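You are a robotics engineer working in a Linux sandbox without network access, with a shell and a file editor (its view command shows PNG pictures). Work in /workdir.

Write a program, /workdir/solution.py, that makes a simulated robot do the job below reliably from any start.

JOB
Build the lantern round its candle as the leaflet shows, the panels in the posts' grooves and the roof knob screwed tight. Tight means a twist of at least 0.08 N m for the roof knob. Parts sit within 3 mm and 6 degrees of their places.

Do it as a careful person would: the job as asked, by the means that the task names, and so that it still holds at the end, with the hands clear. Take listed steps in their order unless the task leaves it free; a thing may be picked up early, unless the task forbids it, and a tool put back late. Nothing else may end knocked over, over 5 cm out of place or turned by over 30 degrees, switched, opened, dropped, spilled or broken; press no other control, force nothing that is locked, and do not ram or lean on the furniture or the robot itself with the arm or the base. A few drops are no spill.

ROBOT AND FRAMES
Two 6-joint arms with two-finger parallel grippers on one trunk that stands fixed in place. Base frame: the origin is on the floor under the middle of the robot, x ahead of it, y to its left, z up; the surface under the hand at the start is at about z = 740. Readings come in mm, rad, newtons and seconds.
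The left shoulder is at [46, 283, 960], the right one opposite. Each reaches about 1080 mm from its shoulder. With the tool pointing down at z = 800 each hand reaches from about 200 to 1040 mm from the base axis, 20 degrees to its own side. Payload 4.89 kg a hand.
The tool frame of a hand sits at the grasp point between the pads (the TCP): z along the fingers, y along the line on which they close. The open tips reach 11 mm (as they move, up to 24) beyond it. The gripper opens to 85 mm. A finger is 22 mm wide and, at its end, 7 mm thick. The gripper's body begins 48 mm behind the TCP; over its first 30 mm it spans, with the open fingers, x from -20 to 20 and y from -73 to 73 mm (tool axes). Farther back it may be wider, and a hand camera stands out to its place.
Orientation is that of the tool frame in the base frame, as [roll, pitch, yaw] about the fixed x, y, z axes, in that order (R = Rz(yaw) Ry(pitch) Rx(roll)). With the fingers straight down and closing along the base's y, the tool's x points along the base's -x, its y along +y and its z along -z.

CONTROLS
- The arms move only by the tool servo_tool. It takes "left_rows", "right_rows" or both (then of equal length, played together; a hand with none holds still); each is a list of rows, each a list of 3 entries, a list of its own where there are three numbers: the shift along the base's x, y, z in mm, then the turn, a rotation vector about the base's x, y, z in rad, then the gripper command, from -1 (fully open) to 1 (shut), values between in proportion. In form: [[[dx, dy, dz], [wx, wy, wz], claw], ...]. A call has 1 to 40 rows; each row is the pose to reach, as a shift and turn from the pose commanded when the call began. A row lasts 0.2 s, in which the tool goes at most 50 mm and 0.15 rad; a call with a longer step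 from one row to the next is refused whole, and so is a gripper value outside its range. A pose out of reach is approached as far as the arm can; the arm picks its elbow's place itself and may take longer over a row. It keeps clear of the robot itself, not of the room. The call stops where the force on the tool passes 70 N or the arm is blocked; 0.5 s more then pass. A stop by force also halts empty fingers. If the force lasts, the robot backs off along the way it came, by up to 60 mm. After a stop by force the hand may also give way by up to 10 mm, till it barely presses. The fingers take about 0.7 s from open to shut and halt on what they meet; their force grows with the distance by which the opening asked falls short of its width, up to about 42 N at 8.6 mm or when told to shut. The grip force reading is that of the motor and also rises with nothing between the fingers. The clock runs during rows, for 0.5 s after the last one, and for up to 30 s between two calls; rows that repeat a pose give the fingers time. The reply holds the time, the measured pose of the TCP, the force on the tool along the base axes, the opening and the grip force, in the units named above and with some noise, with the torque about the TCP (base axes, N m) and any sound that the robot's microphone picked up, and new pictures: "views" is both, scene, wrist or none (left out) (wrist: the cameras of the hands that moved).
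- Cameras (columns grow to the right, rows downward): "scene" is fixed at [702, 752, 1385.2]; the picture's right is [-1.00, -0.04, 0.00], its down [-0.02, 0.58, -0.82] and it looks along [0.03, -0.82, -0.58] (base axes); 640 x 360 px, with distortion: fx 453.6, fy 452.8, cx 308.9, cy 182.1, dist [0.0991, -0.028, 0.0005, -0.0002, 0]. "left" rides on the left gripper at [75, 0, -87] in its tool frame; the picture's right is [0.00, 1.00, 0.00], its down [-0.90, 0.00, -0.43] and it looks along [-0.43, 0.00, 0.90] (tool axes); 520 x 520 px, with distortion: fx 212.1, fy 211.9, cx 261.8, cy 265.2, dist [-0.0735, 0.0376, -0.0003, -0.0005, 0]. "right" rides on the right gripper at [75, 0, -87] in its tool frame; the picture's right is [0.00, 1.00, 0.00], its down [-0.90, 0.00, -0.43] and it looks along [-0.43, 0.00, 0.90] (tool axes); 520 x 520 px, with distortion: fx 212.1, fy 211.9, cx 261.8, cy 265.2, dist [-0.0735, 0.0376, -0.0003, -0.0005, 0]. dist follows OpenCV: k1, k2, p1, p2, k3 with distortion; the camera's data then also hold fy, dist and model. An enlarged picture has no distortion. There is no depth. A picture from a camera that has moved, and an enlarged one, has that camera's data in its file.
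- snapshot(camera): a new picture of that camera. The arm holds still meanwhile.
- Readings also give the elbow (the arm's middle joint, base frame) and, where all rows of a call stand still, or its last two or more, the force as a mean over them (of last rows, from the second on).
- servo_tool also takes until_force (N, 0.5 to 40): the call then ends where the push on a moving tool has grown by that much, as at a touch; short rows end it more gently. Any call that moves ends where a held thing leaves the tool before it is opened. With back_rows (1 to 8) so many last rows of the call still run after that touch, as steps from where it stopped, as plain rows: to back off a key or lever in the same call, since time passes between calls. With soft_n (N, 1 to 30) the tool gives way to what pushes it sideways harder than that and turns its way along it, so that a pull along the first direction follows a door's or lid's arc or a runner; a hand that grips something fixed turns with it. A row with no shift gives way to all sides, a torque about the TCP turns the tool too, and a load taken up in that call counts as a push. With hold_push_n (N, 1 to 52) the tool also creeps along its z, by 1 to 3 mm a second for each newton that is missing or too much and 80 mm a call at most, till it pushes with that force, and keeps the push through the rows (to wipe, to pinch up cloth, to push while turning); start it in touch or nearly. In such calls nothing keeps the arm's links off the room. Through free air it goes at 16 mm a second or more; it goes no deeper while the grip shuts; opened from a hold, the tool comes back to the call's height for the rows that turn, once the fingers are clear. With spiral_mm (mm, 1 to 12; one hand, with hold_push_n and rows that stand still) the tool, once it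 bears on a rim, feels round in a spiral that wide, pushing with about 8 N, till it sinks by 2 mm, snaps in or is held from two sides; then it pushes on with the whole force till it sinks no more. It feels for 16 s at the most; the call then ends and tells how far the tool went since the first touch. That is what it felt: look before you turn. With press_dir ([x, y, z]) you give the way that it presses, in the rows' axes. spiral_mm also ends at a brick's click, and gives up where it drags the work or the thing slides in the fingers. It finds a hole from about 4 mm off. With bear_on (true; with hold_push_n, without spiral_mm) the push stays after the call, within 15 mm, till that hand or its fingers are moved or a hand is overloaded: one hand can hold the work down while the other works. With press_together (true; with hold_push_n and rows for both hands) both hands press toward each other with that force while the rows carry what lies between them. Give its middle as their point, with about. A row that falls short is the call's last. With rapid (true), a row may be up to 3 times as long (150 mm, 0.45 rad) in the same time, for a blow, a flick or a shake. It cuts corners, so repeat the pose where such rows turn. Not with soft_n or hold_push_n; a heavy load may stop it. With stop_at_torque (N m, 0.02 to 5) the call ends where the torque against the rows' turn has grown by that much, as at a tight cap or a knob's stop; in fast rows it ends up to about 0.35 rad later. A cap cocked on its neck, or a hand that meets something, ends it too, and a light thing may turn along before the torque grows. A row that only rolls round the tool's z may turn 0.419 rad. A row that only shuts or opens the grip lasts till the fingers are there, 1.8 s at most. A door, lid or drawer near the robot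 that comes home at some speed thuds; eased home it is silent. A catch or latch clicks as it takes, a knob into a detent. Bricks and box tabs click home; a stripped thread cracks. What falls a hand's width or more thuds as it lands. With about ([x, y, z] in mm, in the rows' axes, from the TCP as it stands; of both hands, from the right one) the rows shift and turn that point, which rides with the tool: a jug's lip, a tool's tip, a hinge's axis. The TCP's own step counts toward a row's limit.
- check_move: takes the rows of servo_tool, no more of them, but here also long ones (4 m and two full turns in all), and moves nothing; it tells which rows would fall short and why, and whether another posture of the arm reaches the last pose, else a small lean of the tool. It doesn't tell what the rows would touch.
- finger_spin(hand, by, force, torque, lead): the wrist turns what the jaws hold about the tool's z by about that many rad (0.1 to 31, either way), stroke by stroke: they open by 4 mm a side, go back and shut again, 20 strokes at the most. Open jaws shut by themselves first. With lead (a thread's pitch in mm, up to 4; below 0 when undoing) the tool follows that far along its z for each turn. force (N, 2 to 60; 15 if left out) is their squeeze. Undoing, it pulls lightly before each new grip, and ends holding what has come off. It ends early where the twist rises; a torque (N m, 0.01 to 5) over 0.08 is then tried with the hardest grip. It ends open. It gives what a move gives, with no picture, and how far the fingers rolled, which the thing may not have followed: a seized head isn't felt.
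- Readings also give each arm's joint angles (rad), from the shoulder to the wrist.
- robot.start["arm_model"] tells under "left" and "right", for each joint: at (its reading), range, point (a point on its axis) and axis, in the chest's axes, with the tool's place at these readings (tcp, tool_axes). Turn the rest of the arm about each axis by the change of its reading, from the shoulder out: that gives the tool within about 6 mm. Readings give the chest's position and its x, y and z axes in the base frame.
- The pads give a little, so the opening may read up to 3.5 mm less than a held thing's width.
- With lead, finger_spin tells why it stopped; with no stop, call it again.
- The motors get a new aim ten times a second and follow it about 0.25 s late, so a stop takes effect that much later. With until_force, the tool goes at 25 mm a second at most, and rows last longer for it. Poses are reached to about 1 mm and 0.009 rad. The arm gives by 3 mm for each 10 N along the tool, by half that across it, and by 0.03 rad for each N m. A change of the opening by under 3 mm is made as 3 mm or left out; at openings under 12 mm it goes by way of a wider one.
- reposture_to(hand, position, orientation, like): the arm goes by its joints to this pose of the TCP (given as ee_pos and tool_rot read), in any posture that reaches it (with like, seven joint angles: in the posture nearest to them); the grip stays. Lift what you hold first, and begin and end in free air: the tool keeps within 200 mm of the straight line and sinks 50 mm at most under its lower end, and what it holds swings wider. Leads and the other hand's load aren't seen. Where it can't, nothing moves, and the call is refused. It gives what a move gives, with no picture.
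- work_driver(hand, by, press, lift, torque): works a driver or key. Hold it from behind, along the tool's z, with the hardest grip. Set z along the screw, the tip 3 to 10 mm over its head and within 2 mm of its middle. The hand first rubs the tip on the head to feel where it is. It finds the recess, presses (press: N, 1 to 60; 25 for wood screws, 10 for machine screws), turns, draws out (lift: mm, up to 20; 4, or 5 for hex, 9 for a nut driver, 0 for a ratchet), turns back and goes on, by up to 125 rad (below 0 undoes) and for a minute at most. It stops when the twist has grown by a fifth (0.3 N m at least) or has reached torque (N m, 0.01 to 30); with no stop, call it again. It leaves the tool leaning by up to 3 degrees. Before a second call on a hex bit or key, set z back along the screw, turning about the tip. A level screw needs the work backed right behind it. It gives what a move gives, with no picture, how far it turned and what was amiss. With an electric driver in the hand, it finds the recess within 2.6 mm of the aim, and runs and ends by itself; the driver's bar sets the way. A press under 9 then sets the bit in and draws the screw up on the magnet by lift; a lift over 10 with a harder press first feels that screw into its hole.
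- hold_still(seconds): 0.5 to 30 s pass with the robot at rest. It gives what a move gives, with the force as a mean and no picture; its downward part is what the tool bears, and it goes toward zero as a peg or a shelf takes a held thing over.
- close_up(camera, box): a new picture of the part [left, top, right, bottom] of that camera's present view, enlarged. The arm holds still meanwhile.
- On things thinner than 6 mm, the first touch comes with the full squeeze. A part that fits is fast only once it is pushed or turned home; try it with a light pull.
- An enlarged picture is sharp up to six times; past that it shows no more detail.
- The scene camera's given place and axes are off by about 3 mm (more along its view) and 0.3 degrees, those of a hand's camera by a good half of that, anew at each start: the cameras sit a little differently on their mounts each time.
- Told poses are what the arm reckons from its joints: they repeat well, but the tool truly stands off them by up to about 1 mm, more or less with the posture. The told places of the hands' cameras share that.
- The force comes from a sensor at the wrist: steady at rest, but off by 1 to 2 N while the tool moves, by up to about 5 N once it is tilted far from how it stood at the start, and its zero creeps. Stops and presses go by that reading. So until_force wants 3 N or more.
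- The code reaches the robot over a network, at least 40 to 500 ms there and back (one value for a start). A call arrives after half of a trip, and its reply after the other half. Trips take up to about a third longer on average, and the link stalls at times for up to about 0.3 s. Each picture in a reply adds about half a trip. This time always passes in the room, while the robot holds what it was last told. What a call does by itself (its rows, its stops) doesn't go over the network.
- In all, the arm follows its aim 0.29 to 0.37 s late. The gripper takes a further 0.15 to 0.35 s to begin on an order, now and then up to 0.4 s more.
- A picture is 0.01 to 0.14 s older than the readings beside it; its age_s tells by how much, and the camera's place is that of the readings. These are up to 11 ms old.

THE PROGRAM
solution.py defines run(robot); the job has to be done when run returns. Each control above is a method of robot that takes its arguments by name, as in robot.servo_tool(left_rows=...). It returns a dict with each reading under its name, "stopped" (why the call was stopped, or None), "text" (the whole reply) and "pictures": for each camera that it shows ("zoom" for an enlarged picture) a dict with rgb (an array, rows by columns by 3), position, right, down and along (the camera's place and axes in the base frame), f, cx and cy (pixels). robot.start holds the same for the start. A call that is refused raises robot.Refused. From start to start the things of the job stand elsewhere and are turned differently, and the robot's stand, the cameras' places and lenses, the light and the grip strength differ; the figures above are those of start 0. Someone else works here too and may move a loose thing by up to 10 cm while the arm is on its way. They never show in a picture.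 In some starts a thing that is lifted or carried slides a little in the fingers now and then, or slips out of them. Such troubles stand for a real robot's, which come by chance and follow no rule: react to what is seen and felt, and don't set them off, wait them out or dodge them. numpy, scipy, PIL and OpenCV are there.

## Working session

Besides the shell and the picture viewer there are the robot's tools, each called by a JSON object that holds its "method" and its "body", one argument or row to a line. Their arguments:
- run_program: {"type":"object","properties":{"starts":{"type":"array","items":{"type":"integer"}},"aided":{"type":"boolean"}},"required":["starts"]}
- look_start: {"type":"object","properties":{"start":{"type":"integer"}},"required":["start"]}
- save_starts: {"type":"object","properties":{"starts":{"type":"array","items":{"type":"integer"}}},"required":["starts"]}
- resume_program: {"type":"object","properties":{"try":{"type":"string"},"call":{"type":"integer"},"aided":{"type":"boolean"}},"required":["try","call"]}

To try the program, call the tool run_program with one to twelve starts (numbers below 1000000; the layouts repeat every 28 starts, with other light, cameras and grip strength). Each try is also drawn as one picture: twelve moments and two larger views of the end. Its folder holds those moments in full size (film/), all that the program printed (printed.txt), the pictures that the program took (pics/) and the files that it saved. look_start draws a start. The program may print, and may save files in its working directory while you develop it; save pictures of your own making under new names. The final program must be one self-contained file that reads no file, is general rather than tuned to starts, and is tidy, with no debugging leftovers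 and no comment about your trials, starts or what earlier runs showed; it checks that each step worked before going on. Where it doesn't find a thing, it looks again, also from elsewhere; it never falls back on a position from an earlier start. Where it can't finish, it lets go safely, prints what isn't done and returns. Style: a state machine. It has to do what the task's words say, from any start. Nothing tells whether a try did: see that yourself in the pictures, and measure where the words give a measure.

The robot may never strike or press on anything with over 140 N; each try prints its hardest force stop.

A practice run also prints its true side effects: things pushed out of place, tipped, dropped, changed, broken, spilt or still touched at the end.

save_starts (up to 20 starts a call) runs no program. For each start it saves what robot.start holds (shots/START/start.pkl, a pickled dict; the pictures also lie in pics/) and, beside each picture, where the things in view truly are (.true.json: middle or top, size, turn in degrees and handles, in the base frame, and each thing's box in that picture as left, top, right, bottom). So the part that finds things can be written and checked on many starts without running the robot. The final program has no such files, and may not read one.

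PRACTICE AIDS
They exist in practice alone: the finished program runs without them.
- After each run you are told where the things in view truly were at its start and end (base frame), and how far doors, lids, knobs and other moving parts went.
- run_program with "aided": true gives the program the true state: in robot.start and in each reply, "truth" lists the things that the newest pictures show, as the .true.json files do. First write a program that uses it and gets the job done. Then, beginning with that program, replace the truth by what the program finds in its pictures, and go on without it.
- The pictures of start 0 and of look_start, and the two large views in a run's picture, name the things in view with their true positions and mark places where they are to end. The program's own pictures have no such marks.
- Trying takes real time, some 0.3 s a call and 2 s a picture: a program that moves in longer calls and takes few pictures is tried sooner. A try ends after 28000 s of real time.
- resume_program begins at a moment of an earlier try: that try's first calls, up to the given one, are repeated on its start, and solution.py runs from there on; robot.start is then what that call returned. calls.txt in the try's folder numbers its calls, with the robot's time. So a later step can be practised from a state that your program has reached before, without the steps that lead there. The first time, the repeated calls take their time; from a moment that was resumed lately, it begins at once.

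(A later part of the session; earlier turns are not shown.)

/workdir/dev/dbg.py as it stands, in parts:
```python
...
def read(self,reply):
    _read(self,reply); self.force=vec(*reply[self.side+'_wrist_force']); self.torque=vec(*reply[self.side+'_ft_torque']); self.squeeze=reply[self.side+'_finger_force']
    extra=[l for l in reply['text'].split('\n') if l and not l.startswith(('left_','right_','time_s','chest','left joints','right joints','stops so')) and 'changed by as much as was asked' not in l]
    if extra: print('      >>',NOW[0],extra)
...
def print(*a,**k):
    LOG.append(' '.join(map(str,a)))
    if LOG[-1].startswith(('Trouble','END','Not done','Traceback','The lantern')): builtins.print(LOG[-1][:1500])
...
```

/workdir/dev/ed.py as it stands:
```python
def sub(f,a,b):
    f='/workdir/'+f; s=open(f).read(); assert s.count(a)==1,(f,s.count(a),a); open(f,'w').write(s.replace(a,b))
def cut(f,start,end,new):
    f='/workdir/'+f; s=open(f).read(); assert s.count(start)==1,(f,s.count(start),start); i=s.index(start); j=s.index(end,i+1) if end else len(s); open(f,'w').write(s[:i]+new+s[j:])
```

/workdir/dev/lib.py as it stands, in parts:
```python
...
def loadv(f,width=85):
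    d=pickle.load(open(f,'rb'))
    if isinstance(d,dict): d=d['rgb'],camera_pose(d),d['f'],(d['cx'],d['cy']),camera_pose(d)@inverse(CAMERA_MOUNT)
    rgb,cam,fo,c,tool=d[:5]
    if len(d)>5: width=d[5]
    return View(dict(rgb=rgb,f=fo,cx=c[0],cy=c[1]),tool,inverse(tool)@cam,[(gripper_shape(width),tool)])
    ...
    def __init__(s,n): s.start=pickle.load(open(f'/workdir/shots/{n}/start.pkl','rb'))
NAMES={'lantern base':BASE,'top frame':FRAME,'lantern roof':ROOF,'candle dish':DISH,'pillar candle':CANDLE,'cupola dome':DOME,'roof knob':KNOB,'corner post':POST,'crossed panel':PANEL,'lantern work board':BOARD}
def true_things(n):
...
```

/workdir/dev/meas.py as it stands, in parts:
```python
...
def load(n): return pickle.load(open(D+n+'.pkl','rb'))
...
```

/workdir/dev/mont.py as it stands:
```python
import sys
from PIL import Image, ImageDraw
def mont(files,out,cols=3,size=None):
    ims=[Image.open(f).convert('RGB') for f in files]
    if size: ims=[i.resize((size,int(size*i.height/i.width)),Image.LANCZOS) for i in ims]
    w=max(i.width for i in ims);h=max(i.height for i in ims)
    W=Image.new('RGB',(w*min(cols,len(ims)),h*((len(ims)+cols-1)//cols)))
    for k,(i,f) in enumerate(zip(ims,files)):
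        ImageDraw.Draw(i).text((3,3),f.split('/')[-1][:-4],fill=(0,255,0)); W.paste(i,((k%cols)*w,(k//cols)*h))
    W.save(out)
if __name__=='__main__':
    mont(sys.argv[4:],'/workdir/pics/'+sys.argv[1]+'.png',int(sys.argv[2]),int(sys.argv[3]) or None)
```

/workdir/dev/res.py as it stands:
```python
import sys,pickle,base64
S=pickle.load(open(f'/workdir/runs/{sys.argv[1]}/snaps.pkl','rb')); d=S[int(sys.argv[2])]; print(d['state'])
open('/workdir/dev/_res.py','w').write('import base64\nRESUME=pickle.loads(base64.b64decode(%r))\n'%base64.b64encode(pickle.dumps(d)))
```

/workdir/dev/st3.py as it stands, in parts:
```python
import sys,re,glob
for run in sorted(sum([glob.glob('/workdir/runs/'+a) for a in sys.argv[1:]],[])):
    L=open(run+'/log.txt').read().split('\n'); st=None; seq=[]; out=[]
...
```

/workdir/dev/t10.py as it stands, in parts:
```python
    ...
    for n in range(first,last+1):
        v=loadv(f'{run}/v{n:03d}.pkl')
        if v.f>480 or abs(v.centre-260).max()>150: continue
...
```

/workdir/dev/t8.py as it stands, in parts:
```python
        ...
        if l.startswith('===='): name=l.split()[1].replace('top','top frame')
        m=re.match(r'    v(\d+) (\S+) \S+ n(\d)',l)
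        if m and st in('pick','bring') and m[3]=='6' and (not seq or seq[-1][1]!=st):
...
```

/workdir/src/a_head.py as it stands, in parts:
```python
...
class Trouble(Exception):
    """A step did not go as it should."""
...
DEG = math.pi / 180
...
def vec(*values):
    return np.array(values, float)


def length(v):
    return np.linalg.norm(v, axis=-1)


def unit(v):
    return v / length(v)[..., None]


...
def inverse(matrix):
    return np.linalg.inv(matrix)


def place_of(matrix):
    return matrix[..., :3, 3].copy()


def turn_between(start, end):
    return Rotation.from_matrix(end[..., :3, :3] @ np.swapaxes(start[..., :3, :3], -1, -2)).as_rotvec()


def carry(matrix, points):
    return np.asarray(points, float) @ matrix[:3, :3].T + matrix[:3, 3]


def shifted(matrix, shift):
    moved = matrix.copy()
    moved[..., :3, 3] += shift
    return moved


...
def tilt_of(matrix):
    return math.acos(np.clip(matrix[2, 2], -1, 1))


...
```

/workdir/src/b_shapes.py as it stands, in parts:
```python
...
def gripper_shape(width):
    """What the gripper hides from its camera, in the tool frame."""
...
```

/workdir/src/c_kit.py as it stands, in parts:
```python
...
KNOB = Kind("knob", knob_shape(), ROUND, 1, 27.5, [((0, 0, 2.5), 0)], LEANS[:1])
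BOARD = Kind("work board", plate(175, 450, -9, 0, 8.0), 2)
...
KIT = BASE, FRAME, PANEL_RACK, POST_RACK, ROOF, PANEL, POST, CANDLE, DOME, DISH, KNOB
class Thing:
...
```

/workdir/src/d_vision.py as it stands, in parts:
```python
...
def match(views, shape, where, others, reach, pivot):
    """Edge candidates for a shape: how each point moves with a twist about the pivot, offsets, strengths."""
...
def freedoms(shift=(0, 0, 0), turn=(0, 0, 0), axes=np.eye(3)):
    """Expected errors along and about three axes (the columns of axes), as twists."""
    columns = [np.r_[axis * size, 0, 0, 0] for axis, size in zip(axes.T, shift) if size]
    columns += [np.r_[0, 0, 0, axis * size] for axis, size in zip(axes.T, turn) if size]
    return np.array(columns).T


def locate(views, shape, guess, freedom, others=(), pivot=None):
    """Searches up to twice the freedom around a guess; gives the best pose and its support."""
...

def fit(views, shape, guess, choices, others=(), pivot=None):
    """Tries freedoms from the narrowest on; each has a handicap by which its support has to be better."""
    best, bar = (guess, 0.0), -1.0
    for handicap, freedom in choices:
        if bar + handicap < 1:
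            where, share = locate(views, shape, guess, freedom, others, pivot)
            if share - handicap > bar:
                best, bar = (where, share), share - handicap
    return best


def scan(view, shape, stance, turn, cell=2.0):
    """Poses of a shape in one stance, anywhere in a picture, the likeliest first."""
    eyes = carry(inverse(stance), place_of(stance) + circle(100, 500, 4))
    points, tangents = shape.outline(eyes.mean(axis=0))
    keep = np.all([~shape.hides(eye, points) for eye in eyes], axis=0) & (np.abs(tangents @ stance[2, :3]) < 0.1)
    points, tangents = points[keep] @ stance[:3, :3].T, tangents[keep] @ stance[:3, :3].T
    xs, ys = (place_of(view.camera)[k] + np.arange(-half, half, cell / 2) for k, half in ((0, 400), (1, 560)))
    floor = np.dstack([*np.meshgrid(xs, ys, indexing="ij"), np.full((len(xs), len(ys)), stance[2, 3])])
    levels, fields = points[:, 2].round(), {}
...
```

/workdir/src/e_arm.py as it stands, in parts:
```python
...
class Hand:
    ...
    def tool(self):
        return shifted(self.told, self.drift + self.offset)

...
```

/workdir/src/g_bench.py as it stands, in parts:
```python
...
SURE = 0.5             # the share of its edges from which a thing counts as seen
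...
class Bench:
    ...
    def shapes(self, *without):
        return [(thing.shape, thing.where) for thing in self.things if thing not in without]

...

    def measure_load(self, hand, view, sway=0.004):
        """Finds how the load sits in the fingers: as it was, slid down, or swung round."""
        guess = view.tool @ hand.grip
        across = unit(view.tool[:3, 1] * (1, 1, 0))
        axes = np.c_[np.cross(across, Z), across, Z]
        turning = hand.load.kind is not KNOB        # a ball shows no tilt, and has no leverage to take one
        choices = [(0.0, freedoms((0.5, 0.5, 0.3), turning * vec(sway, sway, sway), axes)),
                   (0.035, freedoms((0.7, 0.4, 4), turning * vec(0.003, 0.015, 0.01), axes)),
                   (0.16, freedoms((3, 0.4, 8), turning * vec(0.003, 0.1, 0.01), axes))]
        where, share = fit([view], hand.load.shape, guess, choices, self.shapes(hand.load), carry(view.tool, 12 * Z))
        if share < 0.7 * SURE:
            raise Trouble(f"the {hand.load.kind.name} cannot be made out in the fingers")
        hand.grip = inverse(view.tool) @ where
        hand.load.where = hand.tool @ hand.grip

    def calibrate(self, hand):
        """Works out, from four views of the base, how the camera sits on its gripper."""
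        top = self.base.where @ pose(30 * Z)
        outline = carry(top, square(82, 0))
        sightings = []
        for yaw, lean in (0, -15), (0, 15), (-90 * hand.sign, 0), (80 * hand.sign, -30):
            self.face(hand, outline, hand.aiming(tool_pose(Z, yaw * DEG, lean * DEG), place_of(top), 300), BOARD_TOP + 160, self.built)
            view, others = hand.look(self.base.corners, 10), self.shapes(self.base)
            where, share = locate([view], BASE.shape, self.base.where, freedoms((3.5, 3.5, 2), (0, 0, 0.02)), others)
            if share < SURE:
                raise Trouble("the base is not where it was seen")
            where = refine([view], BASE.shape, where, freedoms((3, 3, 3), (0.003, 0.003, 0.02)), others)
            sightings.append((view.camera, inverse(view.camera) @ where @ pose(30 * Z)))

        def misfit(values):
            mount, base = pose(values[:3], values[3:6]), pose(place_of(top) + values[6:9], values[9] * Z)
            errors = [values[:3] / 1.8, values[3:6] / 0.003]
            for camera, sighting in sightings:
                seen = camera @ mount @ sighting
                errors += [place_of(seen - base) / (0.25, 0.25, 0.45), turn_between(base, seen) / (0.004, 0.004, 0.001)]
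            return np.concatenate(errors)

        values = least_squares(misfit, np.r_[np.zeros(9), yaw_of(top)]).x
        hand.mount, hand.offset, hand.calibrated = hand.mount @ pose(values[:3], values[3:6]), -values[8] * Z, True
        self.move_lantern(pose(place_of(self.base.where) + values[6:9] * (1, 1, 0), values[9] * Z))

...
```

View /workdir/pics/m1.png

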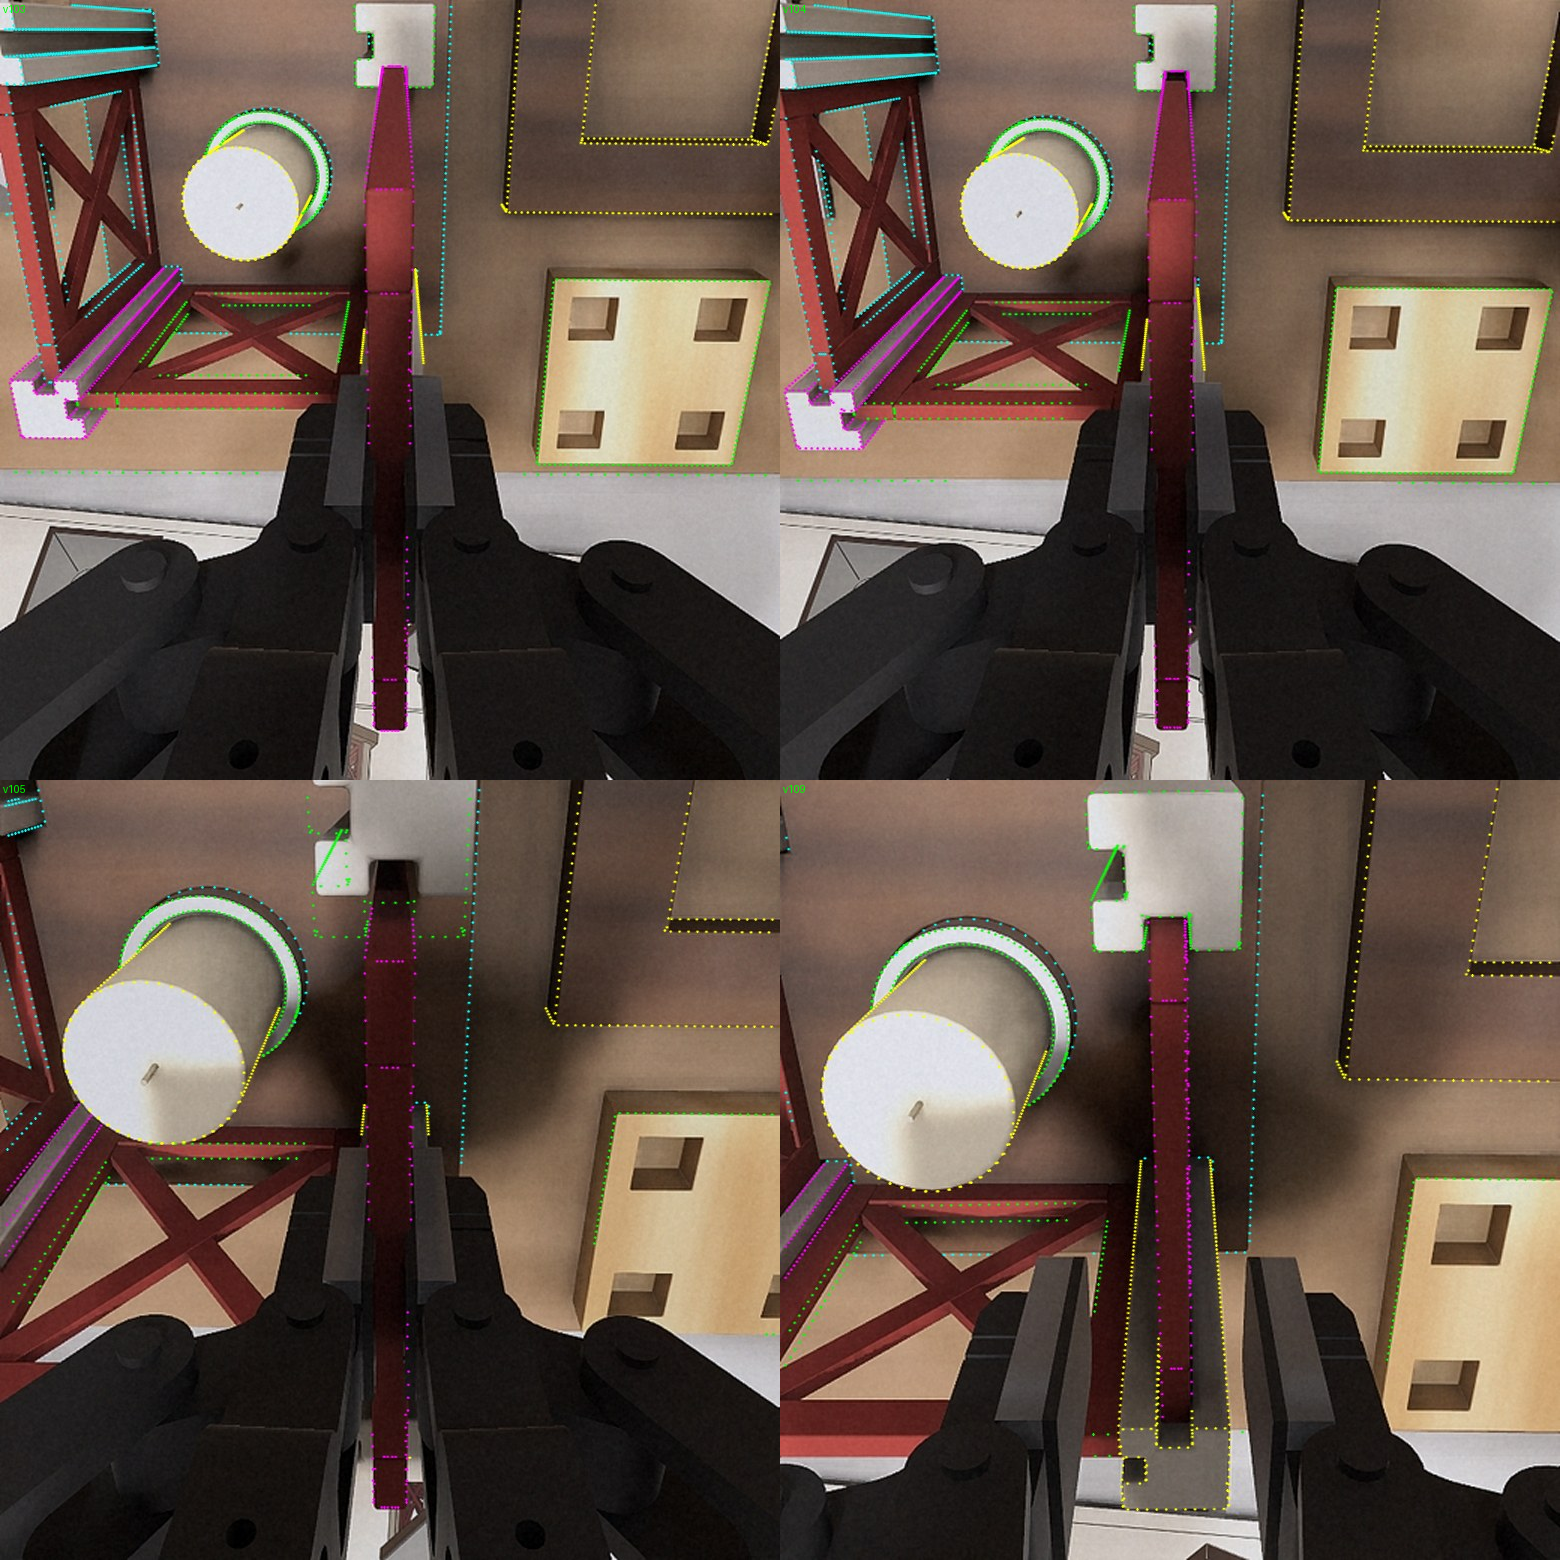

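```bash
cd /workdir/runs && for d in 01[6-9]_*; do if grep -q "left the" $d/log.txt; then grep -n -B3 -A1 "left the tool" $d/log.txt | cut -c1-210 | sed "s/^/${d: -2} /"; n=$(grep -n "left the tool" $d/log.txt | head -1 | cut -d: -f1); head -$n $d/log.txt | grep "====" | tail -1;  tail -n +$n $d/log.txt | grep -m1 "===="; echo; fi; done | head -120
```

```text
31 516-    v148 dome 0.96 n6 d[-0.59  0.55  0.3 ] r[-0.1 -0.4 -0. ] at [ 906.63 -350.3   763.34] y-0.1 t[-0.5  0.2]
31 517-        TRUE dome [906.0, -351.0, 770.0] yaw 81.0 tilt 0 | off [-0.5 -0.8 -0.4] 0.0 mine tilt 0.5
31 518-[415 t765 r909] bring
31 519:      >> 768.5 ['heard: thud', 'stopped in row 8 (right hand): the held thing left the tool; the commanded pose is now the measured one']
31 520-Trouble: the dome has left the fingers
==================== dome right [ 904.7 -351.2  773. ] yaw -0 lean 10 -> [823.5 -15.5 991. ] yaw -0 lean 10
==================== dome right [ 882.4 -256.7  773. ] yaw -0 lean 10 -> [822.1 -15.7 991. ] yaw -0 lean 10

65 604-    v135 roof 0.80 n6 d[0.01 0.32 0.33] r[-0.1 -0.7  0.1] at [ 725.09 -254.71  763.14] y0.1 t[-0.6  0.1]
65 605-        TRUE roof [725.0, -255.0, 806.0] yaw -90.0 tilt 0 | off [ 0.3 -0.4  0.2] -0.0 mine tilt 0.6
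65 606-[407 t715 r1118] bring
65 607:      >> 718.0 ['stopped in row 5 (right hand): the held thing left the tool; the commanded pose is now the measured one']
65 608-Trouble: the roof has left the fingers
==================== roof right [ 722.2 -255.1  818.8] yaw 0 lean 10 -> [773.2 -66.9 974.8] yaw 0 lean 10
==================== roof right [ 727.3 -254.3  817.2] yaw -3 lean 0 -> [774.5 -65.4 973.2] yaw 0 lean 0

66 326-    v046 lantern 0.94 n3 d[0.34 0.11 0.  ] r[ 0.   0.  -0.1] at [774.11  35.65 749.  ] y-0.1 t[0. 0.]
66 327-        TRUE dish [776.0, 35.0, 798.0] yaw 127.0 tilt 4 | off [ 1.  -0.3 -0.3] 0.0 mine tilt 4.5
66 328-[75 t179 r414] enter
66 329:      >> 181.2 ['stopped in row 2 (right hand): the held thing left the tool; the commanded pose is now the measured one']
66 330-Trouble: the dish has left the fingers
==================== dish right [ 971.1 -237.9  774.8] yaw 19 lean 5 -> [772.   33.7 802.3] yaw 0 lean 20
==================== candle right [ 877.5 -204.9  814.5] yaw -0 lean 10 -> [773.1  34.1 844. ] yaw 80 lean 10

70 660-    v144 roof 0.81 n6 d[ -0.64   0.28 -15.45] r[-0.   0.1  0.2] at [ 724.03 -156.67  749.04] y-0.1 t[-0.1  0.1]
70 661-        TRUE roof [725.0, -155.0, 792.0] yaw -90.0 tilt 0 | off [0.9 1.4 0.2] -0.0 mine tilt 0.2
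70 662-[415 t889 r1286] bring
70 663:      >> 894.0 ['heard: thud', 'stopped in row 12 (left hand): the held thing left the tool; the commanded pose is now the measured one']
70 664-Trouble: the roof has left the fingers
70 --
70 715-    v157 dome 0.93 n2 d[0.74 0.16 0.  ] r[0. 0. 0.] at [ 735.46 -350.4   749.  ] y-40.0 t[0. 0.]
70 716-[455 t986 r1400] pick
70 717-    v159 dome 0.98 n2 d[0.48 0.17 0.  ] r[0. 0. 0.] at [ 735.94 -350.22  749.  ] y-40.0 t[0. 0.]
70 718:      >> 1000.5 ['stopped in row 4 (right hand): the held thing left the tool; the commanded pose is now the measured one']
70 719-Trouble: the dome has left the fingers
==================== roof left [ 722.6 -155.1  818.8] yaw -0 lean 10 -> [772.5  33.4 974.8] yaw -0 lean 10
==================== roof left [ 722.7 -154.9  817.2] yaw -0 lean 0 -> [774.   34.9 973.2] yaw -0 lean 0

62 585-    v130 roof 0.75 n6 d[-0.02  0.16  0.26] r[-0.  -0.3 -0. ] at [ 726.37 -154.62  763.29] y-0.1 t[-0.4  0.1]
62 586-        TRUE roof [725.0, -155.0, 806.0] yaw -90.0 tilt 0 | off [-1.1 -0.4  0.2] 0.1 mine tilt 0.3
62 587-[391 t688 r956] bring
62 588:      >> 691.4 ['stopped in row 4 (left hand): the held thing left the tool; the commanded pose is now the measured one']
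62 589-Trouble: the roof has left the fingers
62 --
62 646-    v146 dome 0.98 n6 d[-0.67  1.03  1.23] r[ 0.2  0.1 -0. ] at [ 779.49 -376.57  762.93] y-20.1 t[ 0.  -0.1]
62 647-        TRUE dome [780.0, -376.0, 769.0] yaw 52.0 tilt 1 | off [ 0.3  0.9 -0.7] 0.0 mine tilt 0.5
62 648-[440 t786 r1088] bring
62 649:      >> 788.6 ['heard: thud', 'stopped in row 7 (right hand): the held thing left the tool; the commanded pose is now the measured one']
62 650-Trouble: the dome has left the fingers
==================== roof left [ 723.9 -155.7  818.8] yaw 0 lean 10 -> [774.5  34.8 974.8] yaw -0 lean 10
==================== roof left [ 729.5 -147.5  817.2] yaw -5 lean 0 -> [775.6  34.1 973.2] yaw -0 lean 0
```

```bash
cd /workdir/dev && awk '/==================== post/{c++} c==1' ../runs/019_start83/log.txt | grep -E "====|post .* n6|TRUE post|feel|^\[" | cut -c1-170 | head -50; python3 mont.py m1 2 780 ../runs/019_start83/v051.jpg ../runs/019_start83/v052.jpg ../runs/019_start83/v053.jpg ../runs/019_start83/v055.jpg
```

```text
==================== post right [849.   97.5 887.4] yaw -0 lean 20 -> [ 832.6 -118.9  895.4] yaw -90 lean 20
[95 t157 r291] view_seat
[98 t163 r297] sight
[103 t166 r306] pick
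    v051 post 0.78 n6 d[-0.17 -0.44 -0.22] r[ 0.2 -0.5  0.3] at [852.45  97.   780.27] y-179.4 t[-0.5 -0.2]
    v051 post 0.88 n6 d[ 0.78 -0.43 -6.18] r[0.2 1.3 0.3] at [849.49  97.02 774.33] y-179.5 t[ 1.3 -0.2]
        TRUE post [852.0, 97.0, 840.0] yaw -179.0 tilt 0 | off [ 1.1  0.3 -4.5] 0.5 mine tilt 1.4
[111 t180 r318] bring
    v052 post 0.69 n6 d[0.09 1.05 0.03] r[0.9 0.4 0.1] at [ 832.63 -120.4   799.31] y89.8 t[ 0.2 -0.6]
    v052 post 0.78 n6 d[ 0.11  0.09 -7.85] r[2.1 0.4 0.7] at [ 832.73 -118.51  791.48] y90.3 t[ 0.2 -1.9]
    v052 post 0.88 n6 d[  0.06  -3.51 -11.55] r[6.5 0.4 0.2] at [ 832.6  -112.17  788.43] y89.9 t[ 0.2 -6.3]
        TRUE post [833.0, -119.0, 849.0] yaw 90.0 tilt 3 | off [  0.1   1.5 -12.7] -0.3 mine tilt 2.0
[114 t186 r329] enter
    v053 post 0.75 n6 d[0.01 0.36 1.55] r[0.8 0.3 0.2] at [ 833.91 -121.51  785.27] y90.2 t[-0.1 -0.4]
    v053 post 0.89 n6 d[ 0.12 -0.63 -5.04] r[3.3 0.4 0.2] at [ 833.6  -116.66  778.8 ] y90.2 t[ 0.  -2.8]
        TRUE post [834.0, -120.0, 848.0] yaw 89.0 tilt 3 | off [ 0.5  0.1 -0.7] -1.1 mine tilt 2.9
      feel 9.5 STOP rel [ 0.01  1.03 17.23] y0.1 t[-0.7 -0.5] F[-0.8  0.   2.3] T[ 0.07 -0.02  0.07]
    v054 post 0.75 n6 d[-0.05  1.11  0.72] r[ 1.1 -0.1  0.1] at [ 833.22 -118.44  782.04] y90.3 t[-0.  -0.8]
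    v054 post 0.84 n6 d[-0.02  0.29 -1.8 ] r[ 2.  -0.1  0.2] at [ 833.2  -116.85  779.54] y90.3 t[-0.  -1.7]
    v054 post 0.93 n6 d[ 0.   -1.53  0.32] r[ 3.3 -0.1  0.2] at [ 833.21 -115.63  781.75] y90.4 t[ 0.  -2.9]
        TRUE post [833.0, -119.0, 852.0] yaw 89.0 tilt 3 | off [-0.1  0.1  2.5] -1.3 mine tilt 1.7
      feel 9.5 STOP rel [ 0.34  0.43 15.61] y-0.2 t[-0.3  0.1] F[-0.5 -0.5  2.5] T[ 0.2  -0.05  0.08]
    v055 post 0.83 n6 d[-0.    0.14 -0.25] r[-0.1  0.  -0. ] at [ 832.75 -122.87  781.28] y89.8 t[-0.2 -0.2]
    v055 post 0.88 n6 d[-0.03 -1.11  2.3 ] r[ 1.   0.  -0.2] at [ 832.7  -121.45  783.84] y89.6 t[-0.2 -1.3]
        TRUE post [833.0, -123.0, 854.0] yaw 89.0 tilt 1 | off [ 0.6 -0.1  0.1] -0.5 mine tilt 1.3
      feel 9.5 free rel [-0.38 -0.22 11.93] y-0.0 t[ 0.3 -0.2] F[-0.2  0.   2.2] T[0.19 0.04 0.07]
[131 t206 r356] lower
      feel 5.9 free rel [-0.18  0.05  5.93] y-0.1 t[ 0.3 -0.3] F[-0.9 -0.1  2.2] T[ 0.15 -0.01  0.1 ]
      feel 12.4 STOP rel [-0.18 -0.12  0.23] y-0.0 t[ 0.3 -0.2] F[-0.5  0.2  2.9] T[ 0.12 -0.05  0.1 ]
[133 t210 r364] release
[136 t213 r370] choose
[136 t213 r370] choose
```

View /workdir/pics/m1.png

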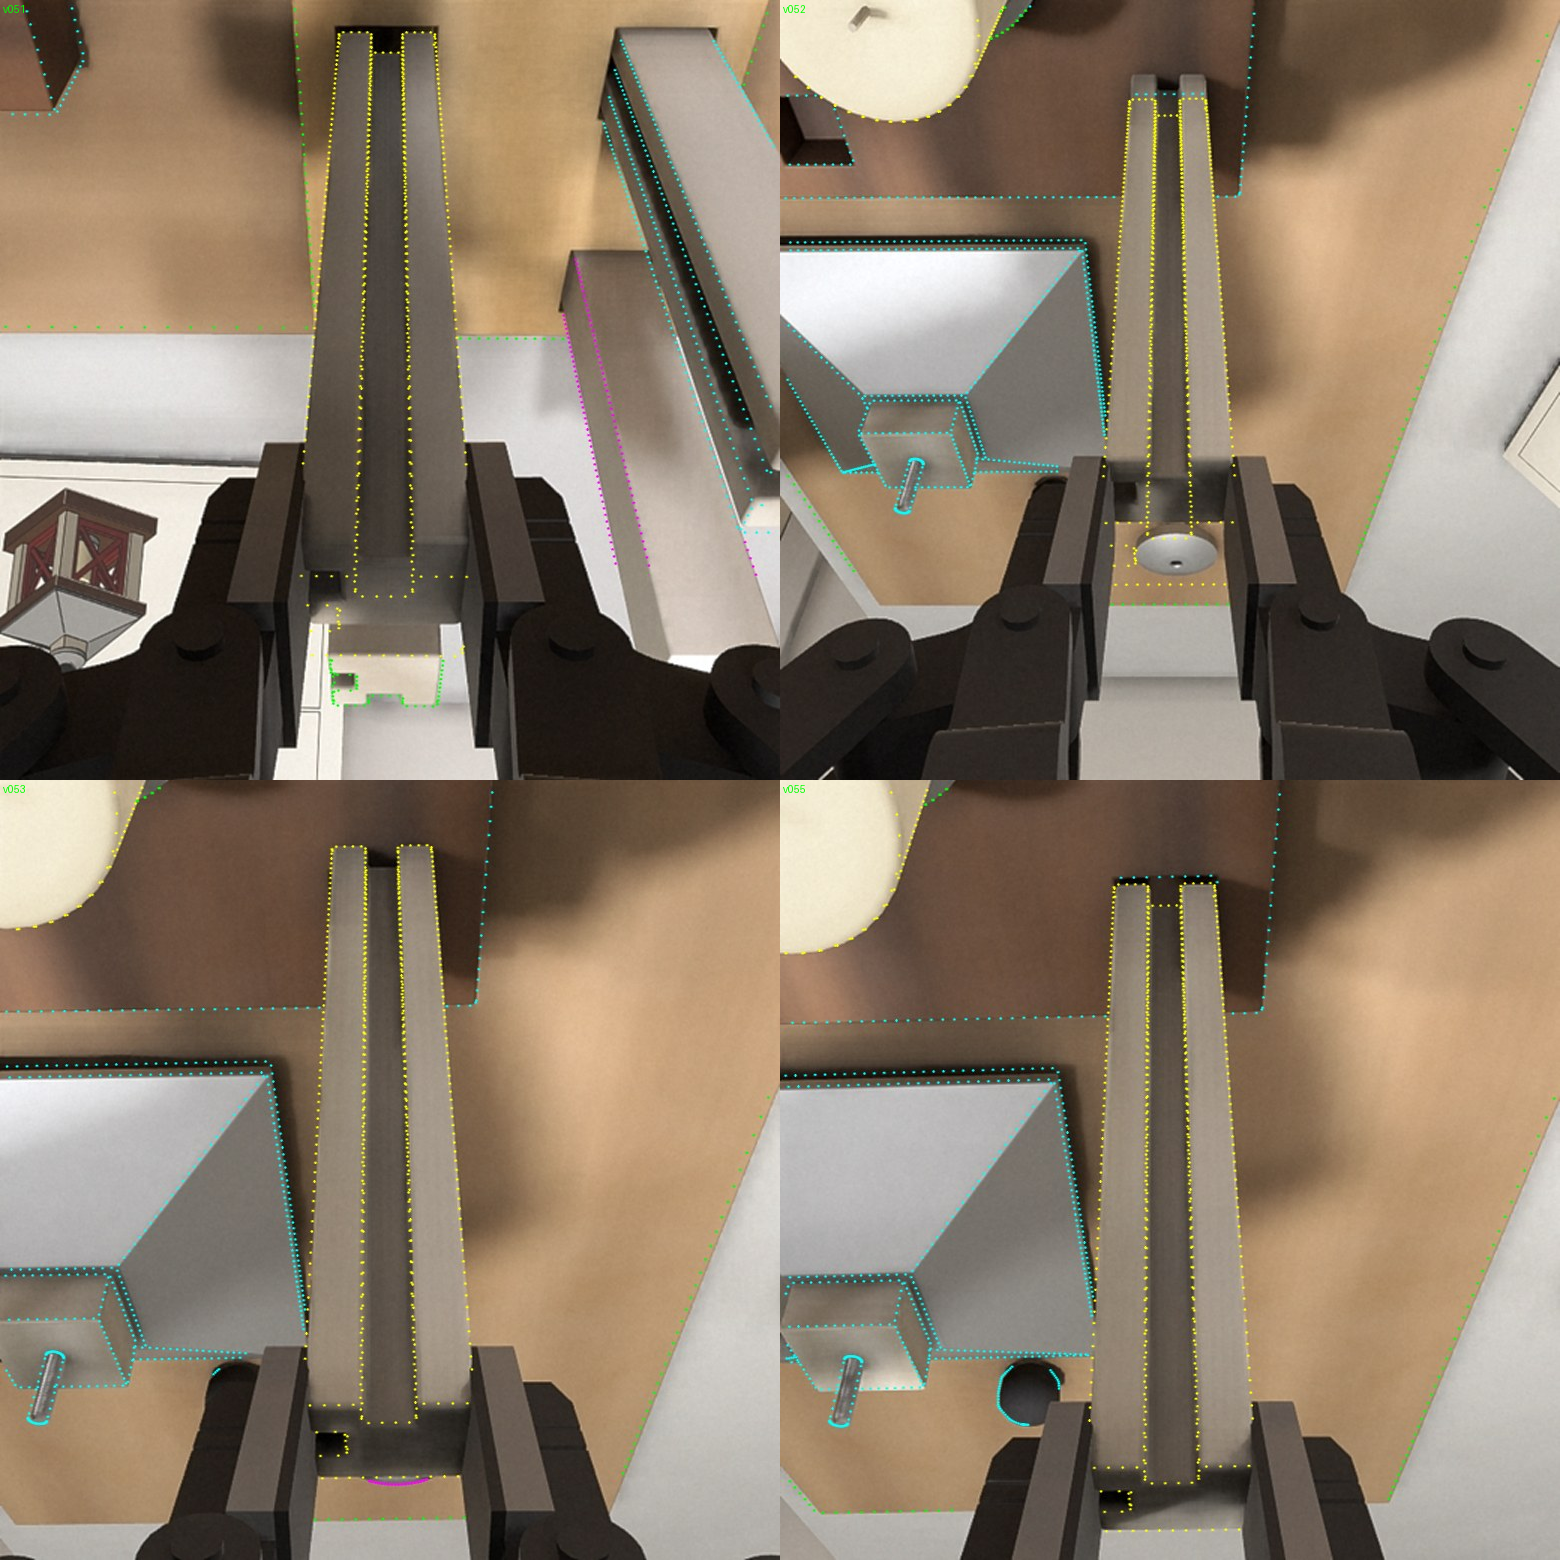

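```bash
cd /workdir/dev && cat > mkset.py <<'E'
# carries: list of dict(run,name,plan grip,grip0,looks=[(n,state,true centre,tilt)])
from lib import *
import re
out=[]
for run in sorted(sum([glob.glob('/workdir/runs/'+a) for a in sys.argv[1:]],[])):
    if not os.path.exists(run+'/snaps.pkl'): continue
    S=pickle.load(open(run+'/snaps.pkl','rb')); L=open(run+'/log.txt').read().split('\n'); st=None; cur=None; seen=set()
    for i,l in enumerate(L):
        if l.startswith('===='): name=l.split()[1].replace('top','top frame')
        if l.startswith('['):
            st=l.split()[-1]
            if st=='pick':
                d=S.get(int(l[1:].split()[0])); cur=None
                if d and d['state']=='pick' and d.get('plan'): cur=dict(run=run,name=name,plan=d['plan'],looks=[],first=None,last=None); out.append(cur)
        m=re.match(r'    v(\d+) (\S+) \S+ n(\d)',l)
        if not(m and cur and st in('pick','bring','enter','lower') and m[2]==name.replace(' ','_')): continue
        n=int(m[1])
        if cur['first'] is None: cur['first']=n
        if n==cur['first'] or n in seen: continue
        seen.add(n); w=[w for k,w in pickle.load(open(f'{run}/v{n:03d}.pkl','rb'))[6] if k==name]; tool=pickle.load(open(f'{run}/v{n:03d}.pkl','rb'))[4]
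        cands=[]
        for x in L[i+1:i+40]:
            if x.startswith('[') or (re.match(r'    v(\d+)',x) and int(x[5:8])!=n): break
            t=re.match(r' +TRUE '+name+r' \[(.*?)\] yaw \S+ tilt (\S+)',x)
            if t: cands.append((vec(*eval(t[1])),float(t[2])))
        cands=[c for c in cands if length((c[0]-place_of(tool))[:2])<(40 if name!='top frame' else 90)]
        cur['looks'].append((n,st,min(cands,key=lambda c:length(c[0]-place_of(tool))) if cands else None))
out=[c for c in out if c['looks']]
pickle.dump(out,open('carries.pkl','wb')); print(len(out),sum(len(c['looks']) for c in out))
E
python3 mkset.py '016*' '017*' '018*' '019*'
cat > t11.py <<'E'
from lib import *
import lib,multiprocessing as mp
KINDS={k.name:k for k in KIT+(BOARD,)}
_loc=lib.locate; REC=[]
def hook(*a):
    r=_loc(*a); REC.append(r); return r
lib.locate=hook
class H: pass
def get(c,n):
    f=f"{c['run']}/v{n:03d}.pkl"; d=pickle.load(open(f,'rb')); v=loadv(f)
    b=Bench.__new__(Bench); b.things=[Thing(KINDS[k],w) for k,w in d[6]]
    h=H(); h.load=min((t for t in b.things if t.kind.name==c['name']),key=lambda t:length(carry(t.where,t.shape.high[2]*Z)-place_of(v.tool))); h.tool=v.tool
    v.blockers=[(gripper_shape(round(d[5])),v.tool)]
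    return v,b,h
def job(c):
    cv2.setNumThreads(1)
    grip=inverse(c['plan'][3]); res=[]
    for j,(n,st,tr) in enumerate(c['looks'][:6]):
        v,b,h=get(c,n); h.grip=grip; g=v.tool@grip; REC.clear(); t0=time.time()
        try: b.measure_load(h,v,j==0)
        except Trouble: pass
        grip=h.grip; w=v.tool@grip; mid=carry(w,h.load.shape.middle)
        across=unit(v.tool[:3,1]*(1,1,0)); ax=np.c_[np.cross(across,Z),across,Z]
        res.append(dict(n=n,st=st,sup=[s for _,s in REC],alts=[((carry(x,h.load.shape.middle)-carry(g,h.load.shape.middle))@ax,turn_between(g,x)@ax/DEG) for x,_ in REC],d=(mid-carry(g,h.load.shape.middle))@ax,r=turn_between(g,w)@ax/DEG,err=None if tr is None else (mid-tr[0])@ax,tilt=(tilt_of(w)/DEG,tr and tr[1]),t=time.time()-t0))
    return c,res
if __name__=='__main__':
    C=pickle.load(open('carries.pkl','rb'))
    sel=eval(sys.argv[1]) if len(sys.argv)>1 else None
    C=[c for i,c in enumerate(C) if sel is None or sel(i,c)]
    with mp.Pool(2) as p: R=p.map(job,C,chunksize=2)
    pickle.dump(R,open(sys.argv[2] if len(sys.argv)>2 else 'r11.pkl','wb'))
E
cat > t11s.py <<'E'
from lib import *
import collections
R=pickle.load(open(sys.argv[1],'rb')); E=collections.defaultdict(list); verbose=len(sys.argv)>2
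for c,res in R:
    errs=[r['err'] for r in res if r['err'] is not None]
    if not errs: continue
    bias={'candle':1.0,'panel':0.3}.get(c['name'],0)*Z*0
    bad=any(abs(e[2])>1.7 or abs(e[0]-errs[0][0])>2.2 for e in errs) or any(r['tilt'][1] is not None and abs(r['tilt'][0]-r['tilt'][1])>1.4 for r in res)
    big=any(abs(r['d'][2])>1.2 or abs(r['r'][1])>1.0 for r in res)
    for r in res:
        if r['err'] is not None: E[c['name']].append(np.r_[r['err'],r['sup'][0],r['t']])
    if bad or (big and verbose):
        print('BAD' if bad else 'ok ',c['run'][-11:],c['name'][:5],' | '.join(f"{r['st'][0]}{r['n']} {'/'.join(f'{s:.2f}'[1:] if s<.995 else '1' for s in r['sup'])} z{r['d'][2]:.1f} p{r['r'][1]:.1f}"+(f" e({r['err'][0]:.1f},{r['err'][2]:.1f}) t{r['tilt'][0]:.0f}/{r['tilt'][1]:.0f}" if r['err'] is not None else '') for r in res[:4]))
for k,a in E.items():
    a=np.array(a); print(k,len(a),'mean',a.mean(0),'sd',a.std(0))
E
python3 - <<'E'
import sys; sys.path.insert(0,'/workdir/dev')
from ed import *
cut('src/d_vision.py','def fit(views','def scan(','''def fit(views, shape, guess, choices, others=(), pivot=None):
    """Tries searches from the narrowest on: each is a handicap, a drop from the guess and a freedom.

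    A wider one has to be better by its handicap, and by more where it has the thing rise.
    """
    best, bar = (guess, 0.0), -1.0
    for handicap, drop, freedom in choices:
        if bar + handicap < 1:
            where, share = locate(views, shape, shifted(guess, -drop * Z), freedom, others, pivot - drop * Z)
            rise = (carry(where @ inverse(guess), pivot) - pivot)[2]
            if (worth := share - handicap * (1 + max(rise, 0))) > bar:
                best, bar = (where, share), worth
    return best


''')
cut('src/g_bench.py','    def measure_load','    def calibrate','''    def measure_load(self, hand, view, fresh=False):
        """Finds how the load sits between the pads: as it was, slid down, or swung round as well."""
        kind, across = hand.load.kind, unit(view.tool[:3, 1] * (1, 1, 0))
        axes = np.c_[np.cross(across, Z), across, Z]
        loose = float(kind is not KNOB)     # a ball shows no tilt, and its distance from the camera but vaguely
        choices = [(0.0, 0, freedoms((0.5 + 0.3 * fresh, 0.3, 0.3 * loose), (0, 0.004 * loose * (1 + fresh), 0), axes)),
                   (0.05, 0.4 * kind.grasp, freedoms((0.7 * loose, 0.3, 0.3 * kind.grasp), (0, 0.015 * loose, 0), axes)),
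                   (0.11, 0.3 * kind.grasp, freedoms((2 * loose, 0.3, 0.3 * kind.grasp), loose * vec(0.005, 0.08, 0), axes))]
        where, share = fit([view], kind.shape, view.tool @ hand.grip, choices, self.shapes(hand.load), carry(view.tool, 12 * Z))
        if share < 0.7 * SURE:
            raise Trouble(f"the {kind.name} cannot be made out in the fingers")
        hand.grip = inverse(view.tool) @ where
        hand.load.where = hand.tool @ hand.grip

''')
E
time python3 t11.py "lambda i,c: c['run'][-11:-8] in ('018','019') and c['run'][-2:]!='59' and i%2==0" a.pkl; python3 t11s.py a.pkl v
```

```text
299 1439
BAD 018_start63 panel p116 .80/.78/.87 z0.1 p0.0 e(0.4,-0.2) t0/0 | b117 .87/.86/.85 z-0.2 p0.0 e(-1.3,-0.7) t7/7 | e118 .68/.68/.70 z-0.0 p-0.1 e(-0.9,-0.4) t5/5 | e119 .79/.79/.78 z0.1 p0.2 e(-0.7,0.2) t3/3
BAD 018_start65 post p58 .59/.88/.96 z-17.1 p1.1 e(1.0,-2.5) t1/1 | b59 .44/.47/.64 z-0.4 p2.6 e(-3.3,-2.3) t4/3 | e60 .42/.48/.75 z0.1 p0.4 e(-3.8,-6.8) t4/3 | e61 .39/.62/.88 z0.2 p-0.1 e(-1.2,-6.9) t3/2
BAD 018_start65 panel p91 .88/.85/.88 z0.8 p0.3 e(-2.1,0.1) t0/0 | b92 .94/.95 z-0.3 p-0.3 e(1.1,0.1) t7/7 | e93 .95/.95 z-0.2 p0.1 e(1.0,0.4) t4/4 | e94 .96 z-0.2 p-0.0 e(1.4,-0.1) t3/3
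BAD 018_start65 panel p109 .91/.89 z-0.2 p0.2 e(-1.0,0.2) t0/0 | b110 .74/.90/.91 z-14.3 p1.0 e(-1.4,-11.2) t1/2 | e111 .69/.86/.83 z-0.1 p-0.2 e(-2.7,-10.1) t7/5 | e112 .63/.82/.83 z0.1 p0.0 e(-2.5,-10.4) t6/4
ok  018_start65 top f p127 .95/.95 z0.1 p-0.2 e(-0.0,0.2) t0/0 | b128 .63/.86/.94 z-7.4 p-0.1 e(0.0,-0.4) t1/1 | e129 .95/.95 z0.1 p-0.0 e(-0.2,0.3) t0/0
BAD 018_start66 post p98 .88/.94/.98 z0.7 p0.7 e(1.7,-3.3) t1/0 | b99 .88/.88/.96 z0.4 p0.1 e(3.1,-3.0) t1/0 | e100 .93/.93 z0.2 p-0.0 e(2.5,-2.6) t1/0
BAD 018_start66 panel p132 .97 z1.1 p0.9 e(-3.2,1.1) t1/0 | b133 .96 z-0.2 p-0.2 e(-1.8,0.3) t1/0 | e134 .96 z-0.9 p-0.9 e(-0.1,-0.1) t5/5 | e135 .95 z0.1 p0.1 e(-0.4,-0.3) t5/5
BAD 018_start66 panel p150 .92/.92 z0.5 p-0.1 e(-1.5,-0.2) t0/0 | b151 .94/.94 z0.1 p0.2 e(1.3,-0.4) t0/0 | e152 .92/.92 z-0.0 p-0.1 e(1.3,-0.7) t5/5 | e153 .93/.93 z0.1 p0.0 e(1.3,-0.5) t5/5
BAD 018_start67 post p83 .66/.81/.97 z0.2 p-0.5 e(1.5,-4.1) t0/0 | b84 .69/.89/.94 z-0.0 p-0.2 e(0.8,-4.2) t1/0 | e85 .65/.91/.94 z3.8 p0.6 e(0.0,-0.3) t0/0
ok  018_start69 panel p94 .87/.87/.98 z-0.1 p-0.2 e(0.5,-0.7) t0/0 | b95 .97 z-1.4 p0.8 e(-0.7,1.0) t1/0 | e96 .92/.95 z-0.5 p-0.0 e(-0.1,1.0) t4/4 | e97 .91/.94 z-0.6 p-0.5 e(0.3,0.4) t4/4
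BAD 018_start69 knob p145 .98 z0.0 p0.0 e(0.7,-0.3) t0/0 | b146 .77/.74/.74 z0.0 p-0.0 e(0.2,-0.5) t0/0 | e147 .99 z-0.0 p0.0 e(-0.0,-0.6) t4/4 | e148 .83/.94/.94 z0.9 p0.0 e(0.4,0.2) t5/0
BAD 018_start70 panel p108 .96 z1.3 p1.4 e(-3.2,1.6) t1/0 | b109 .83/.97 z-1.6 p-1.2 e(-0.3,-0.3) t1/2 | e110 .95/.96 z0.2 p-0.2 e(-0.4,-0.3) t2/2 | e111 .94/.94 z0.1 p-0.0 e(-0.7,-0.1) t4/4
BAD 018_start70 panel p126 .95/.95 z-0.5 p-0.1 e(-1.3,-0.3) t0/0 | b127 .96 z0.2 p0.1 e(1.2,0.7) t0/0 | e128 .93/.93 z-0.3 p-0.1 e(0.7,-0.6) t4/4 | e129 .92/.92 z-0.0 p0.1 e(1.8,-0.4) t4/4
ok  018_start70 roof p144 .26/.82/.82 z-15.6 p-0.1 e(-1.0,-0.2) t0/0
ok  018_start81 dish p41 .82/.83/.83 z0.2 p-0.8 e(0.2,0.3) t19/19 | b42 .85/.85/.86 z-0.0 p-0.0 e(0.4,0.1) t0/0 | e43 .85/.85/.85 z0.1 p0.0 e(0.5,0.8) t0/0 | e44 .82/.87/.88 z0.6 p-2.2 e(-0.0,0.3) t2/3
BAD 018_start81 post p87 .71/.94/1 z0.2 p-0.3 e(1.6,-4.1) t1/0 | b88 .77/.88/.89 z0.4 p-0.0 e(-1.1,-4.0) t1/0 | e89 .73/.95/.94 z3.2 p1.4 e(-1.9,-0.9) t1/0 | e90 .95/.94 z-0.1 p-0.1 e(-1.6,-0.6) t1/0
BAD 019_start56 post p66 .92/.87 z-0.7 p-0.0 e(3.0,-0.9) t0/0 | b67 .95/.95 z0.1 p0.0 e(1.0,-0.6) t1/0 | e68 .93/.95 z-0.1 p-0.1 e(-0.2,-0.5) t0/0
BAD 019_start56 panel p82 .94/.94 z0.2 p0.3 e(1.9,0.6) t0/0 | b83 .96 z-0.0 p-0.0 e(1.8,0.6) t0/0 | e84 .97 z0.1 p0.0 e(1.6,0.4) t5/4 | e85 1 z0.0 p-0.0 e(2.1,-0.2) t5/4
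BAD 019_start56 top f p119 .98 z0.1 p0.1 e(-0.6,0.2) t0/0 | b120 .44/.49/.52 z-9.8 p3.5 e(-0.5,3.7) t3/7 | e121 .64/.64/.79 z0.8 p0.5 e(0.2,0.9) t1/3 | e122 .62/.70/.81 z-2.5 p1.7 e(-0.1,-2.0) t2/1
ok  019_start61 candl p48 .88/.89/.93 z0.4 p-0.6 e(-0.2,0.9) t1/0 | b49 .69/.91/.91 z-4.6 p-0.9 e(-1.2,0.9) t1/1 | e50 .87/.90/.90 z0.1 p-0.1 e(-1.2,1.4) t1/1
ok  019_start61 post p81 .97 z-0.5 p-0.1 e(1.2,-0.1) t0/0 | b82 .94/.98 z-0.1 p0.3 e(1.7,0.1) t0/0 | e83 .90/.96 z-0.8 p1.0 e(1.4,-1.6) t1/0
BAD 019_start61 panel p98 .94/.94 z0.0 p-0.0 e(-1.1,-0.7) t0/0 | b99 .94/.94 z-0.1 p0.3 e(1.3,-0.6) t1/1 | e100 .92/.90 z0.2 p-0.2 e(1.2,-0.1) t4/4 | e101 .92/.92 z0.0 p-0.2 e(0.3,-0.1) t4/4
BAD 019_start61 panel p116 .82/.82/.94 z-0.2 p0.2 e(-1.0,0.1) t0/0 | b117 .92/.89 z0.0 p0.2 e(1.5,-0.3) t0/0 | e118 .85/.85/.94 z0.1 p-0.0 e(1.8,0.7) t4/4 | e119 .88/.87/.92 z-0.1 p-0.2 e(1.6,-0.1) t4/4
BAD 019_start62 candl p43 .88/.89/.87 z0.5 p-0.3 e(-0.6,1.3) t1/0 | b44 .74/.87/.86 z0.1 p-0.9 e(-0.7,1.2) t1/0 | e45 .89/.88/.87 z0.1 p-0.1 e(-0.8,1.3) t0/2
BAD 019_start62 panel p94 1 z1.1 p1.1 e(-1.9,1.3) t1/0 | b95 .91/.91 z-0.1 p0.1 e(-0.2,0.8) t1/0 | e96 .94/.94 z-0.9 p-1.1 e(0.7,0.3) t4/4 | e97 .93/.93 z-0.3 p-0.2 e(0.7,-0.3) t4/4
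ok  019_start62 panel p113 .93/.93 z-0.0 p-0.2 e(0.4,0.1) t0/0 | b114 .47/.93/.93 z-14.1 p0.5 e(-0.1,0.4) t0/0 | e115 .85/.80/.86 z-0.2 p-0.0 e(0.2,0.5) t3/3 | e116 .94/.94 z-0.3 p-0.2 e(0.5,-0.3) t4/4
ok  019_start71 candl p42 .90/.95 z0.3 p-1.0 e(0.0,0.0) t1/0 | b43 .86/.87/.87 z0.1 p-0.5 e(0.4,0.3) t0/1 | e44 .87/.87/.88 z0.2 p-0.2 e(-0.4,0.4) t0/1
BAD 019_start73 panel p93 .91/.93 z0.3 p-0.1 e(-1.2,-0.3) t0/0 | b94 .90/.90 z0.0 p0.2 e(1.6,-0.2) t0/0 | e95 .94/.93 z0.3 p0.0 e(0.7,0.3) t4/4 | e96 .93/.93 z-0.0 p-0.1 e(0.6,0.6) t4/4
BAD 019_start73 panel p111 .95 z-0.1 p0.5 e(-1.1,0.4) t0/0 | b112 .92/.92 z0.0 p0.2 e(1.3,-0.3) t1/0 | e113 .92/.93 z-0.1 p-0.3 e(2.0,0.0) t3/3 | e114 .94/.94 z-0.0 p-0.0 e(1.6,-0.4) t4/4
BAD 019_start78 panel p114 .91/.91 z-0.0 p0.2 e(0.5,-0.2) t0/0 | b115 .91/.89 z-0.1 p0.2 e(-0.7,-0.1) t1/0 | e116 .91/.89 z0.6 p0.5 e(-1.9,0.5) t4/4 | e117 .92/.92 z-0.2 p-0.5 e(-1.4,0.0) t4/4
ok  019_start83 panel p114 .73/.88/.89 z-4.5 p0.9 e(-1.6,0.7) t1/0 | b115 .97 z-0.0 p0.0 e(-2.2,0.3) t1/0 | e116 .89/.88 z-0.9 p-0.9 e(-1.0,0.4) t5/5 | e117 .92/.92 z0.2 p0.3 e(-0.9,-0.0) t5/5
dish 26 mean [-0.05  0.24  0.45  0.9   0.37] sd [0.55 0.41 0.31 0.09 0.18]
post 118 mean [ 0.49 -0.09 -0.68  0.88  0.38] sd [1.11 0.9  1.24 0.11 0.18]
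panel 158 mean [ 0.01 -0.18 -0.14  0.89  0.31] sd [1.15 0.87 1.52 0.07 0.14]
top frame 27 mean [-0.29 -0.52 -0.21  0.89  0.28] sd [0.73 1.08 1.02 0.15 0.22]
dome 25 mean [0.01 0.04 0.36 0.95 0.22] sd [0.44 0.36 0.38 0.03 0.1 ]
roof 32 mean [ 0.17 -0.47 -0.05  0.79  0.69] sd [0.73 0.87 0.37 0.1  0.13]
knob 61 mean [ 0.19  0.06 -0.08  0.9   0.23] sd [0.5  0.55 0.52 0.09 0.13]
candle 33 mean [-0.64 -0.05  0.65  0.87  0.44] sd [0.57 0.59 0.39 0.05 0.11]
real	1m26.667s
user	2m46.043s
sys	0m2.933s
```

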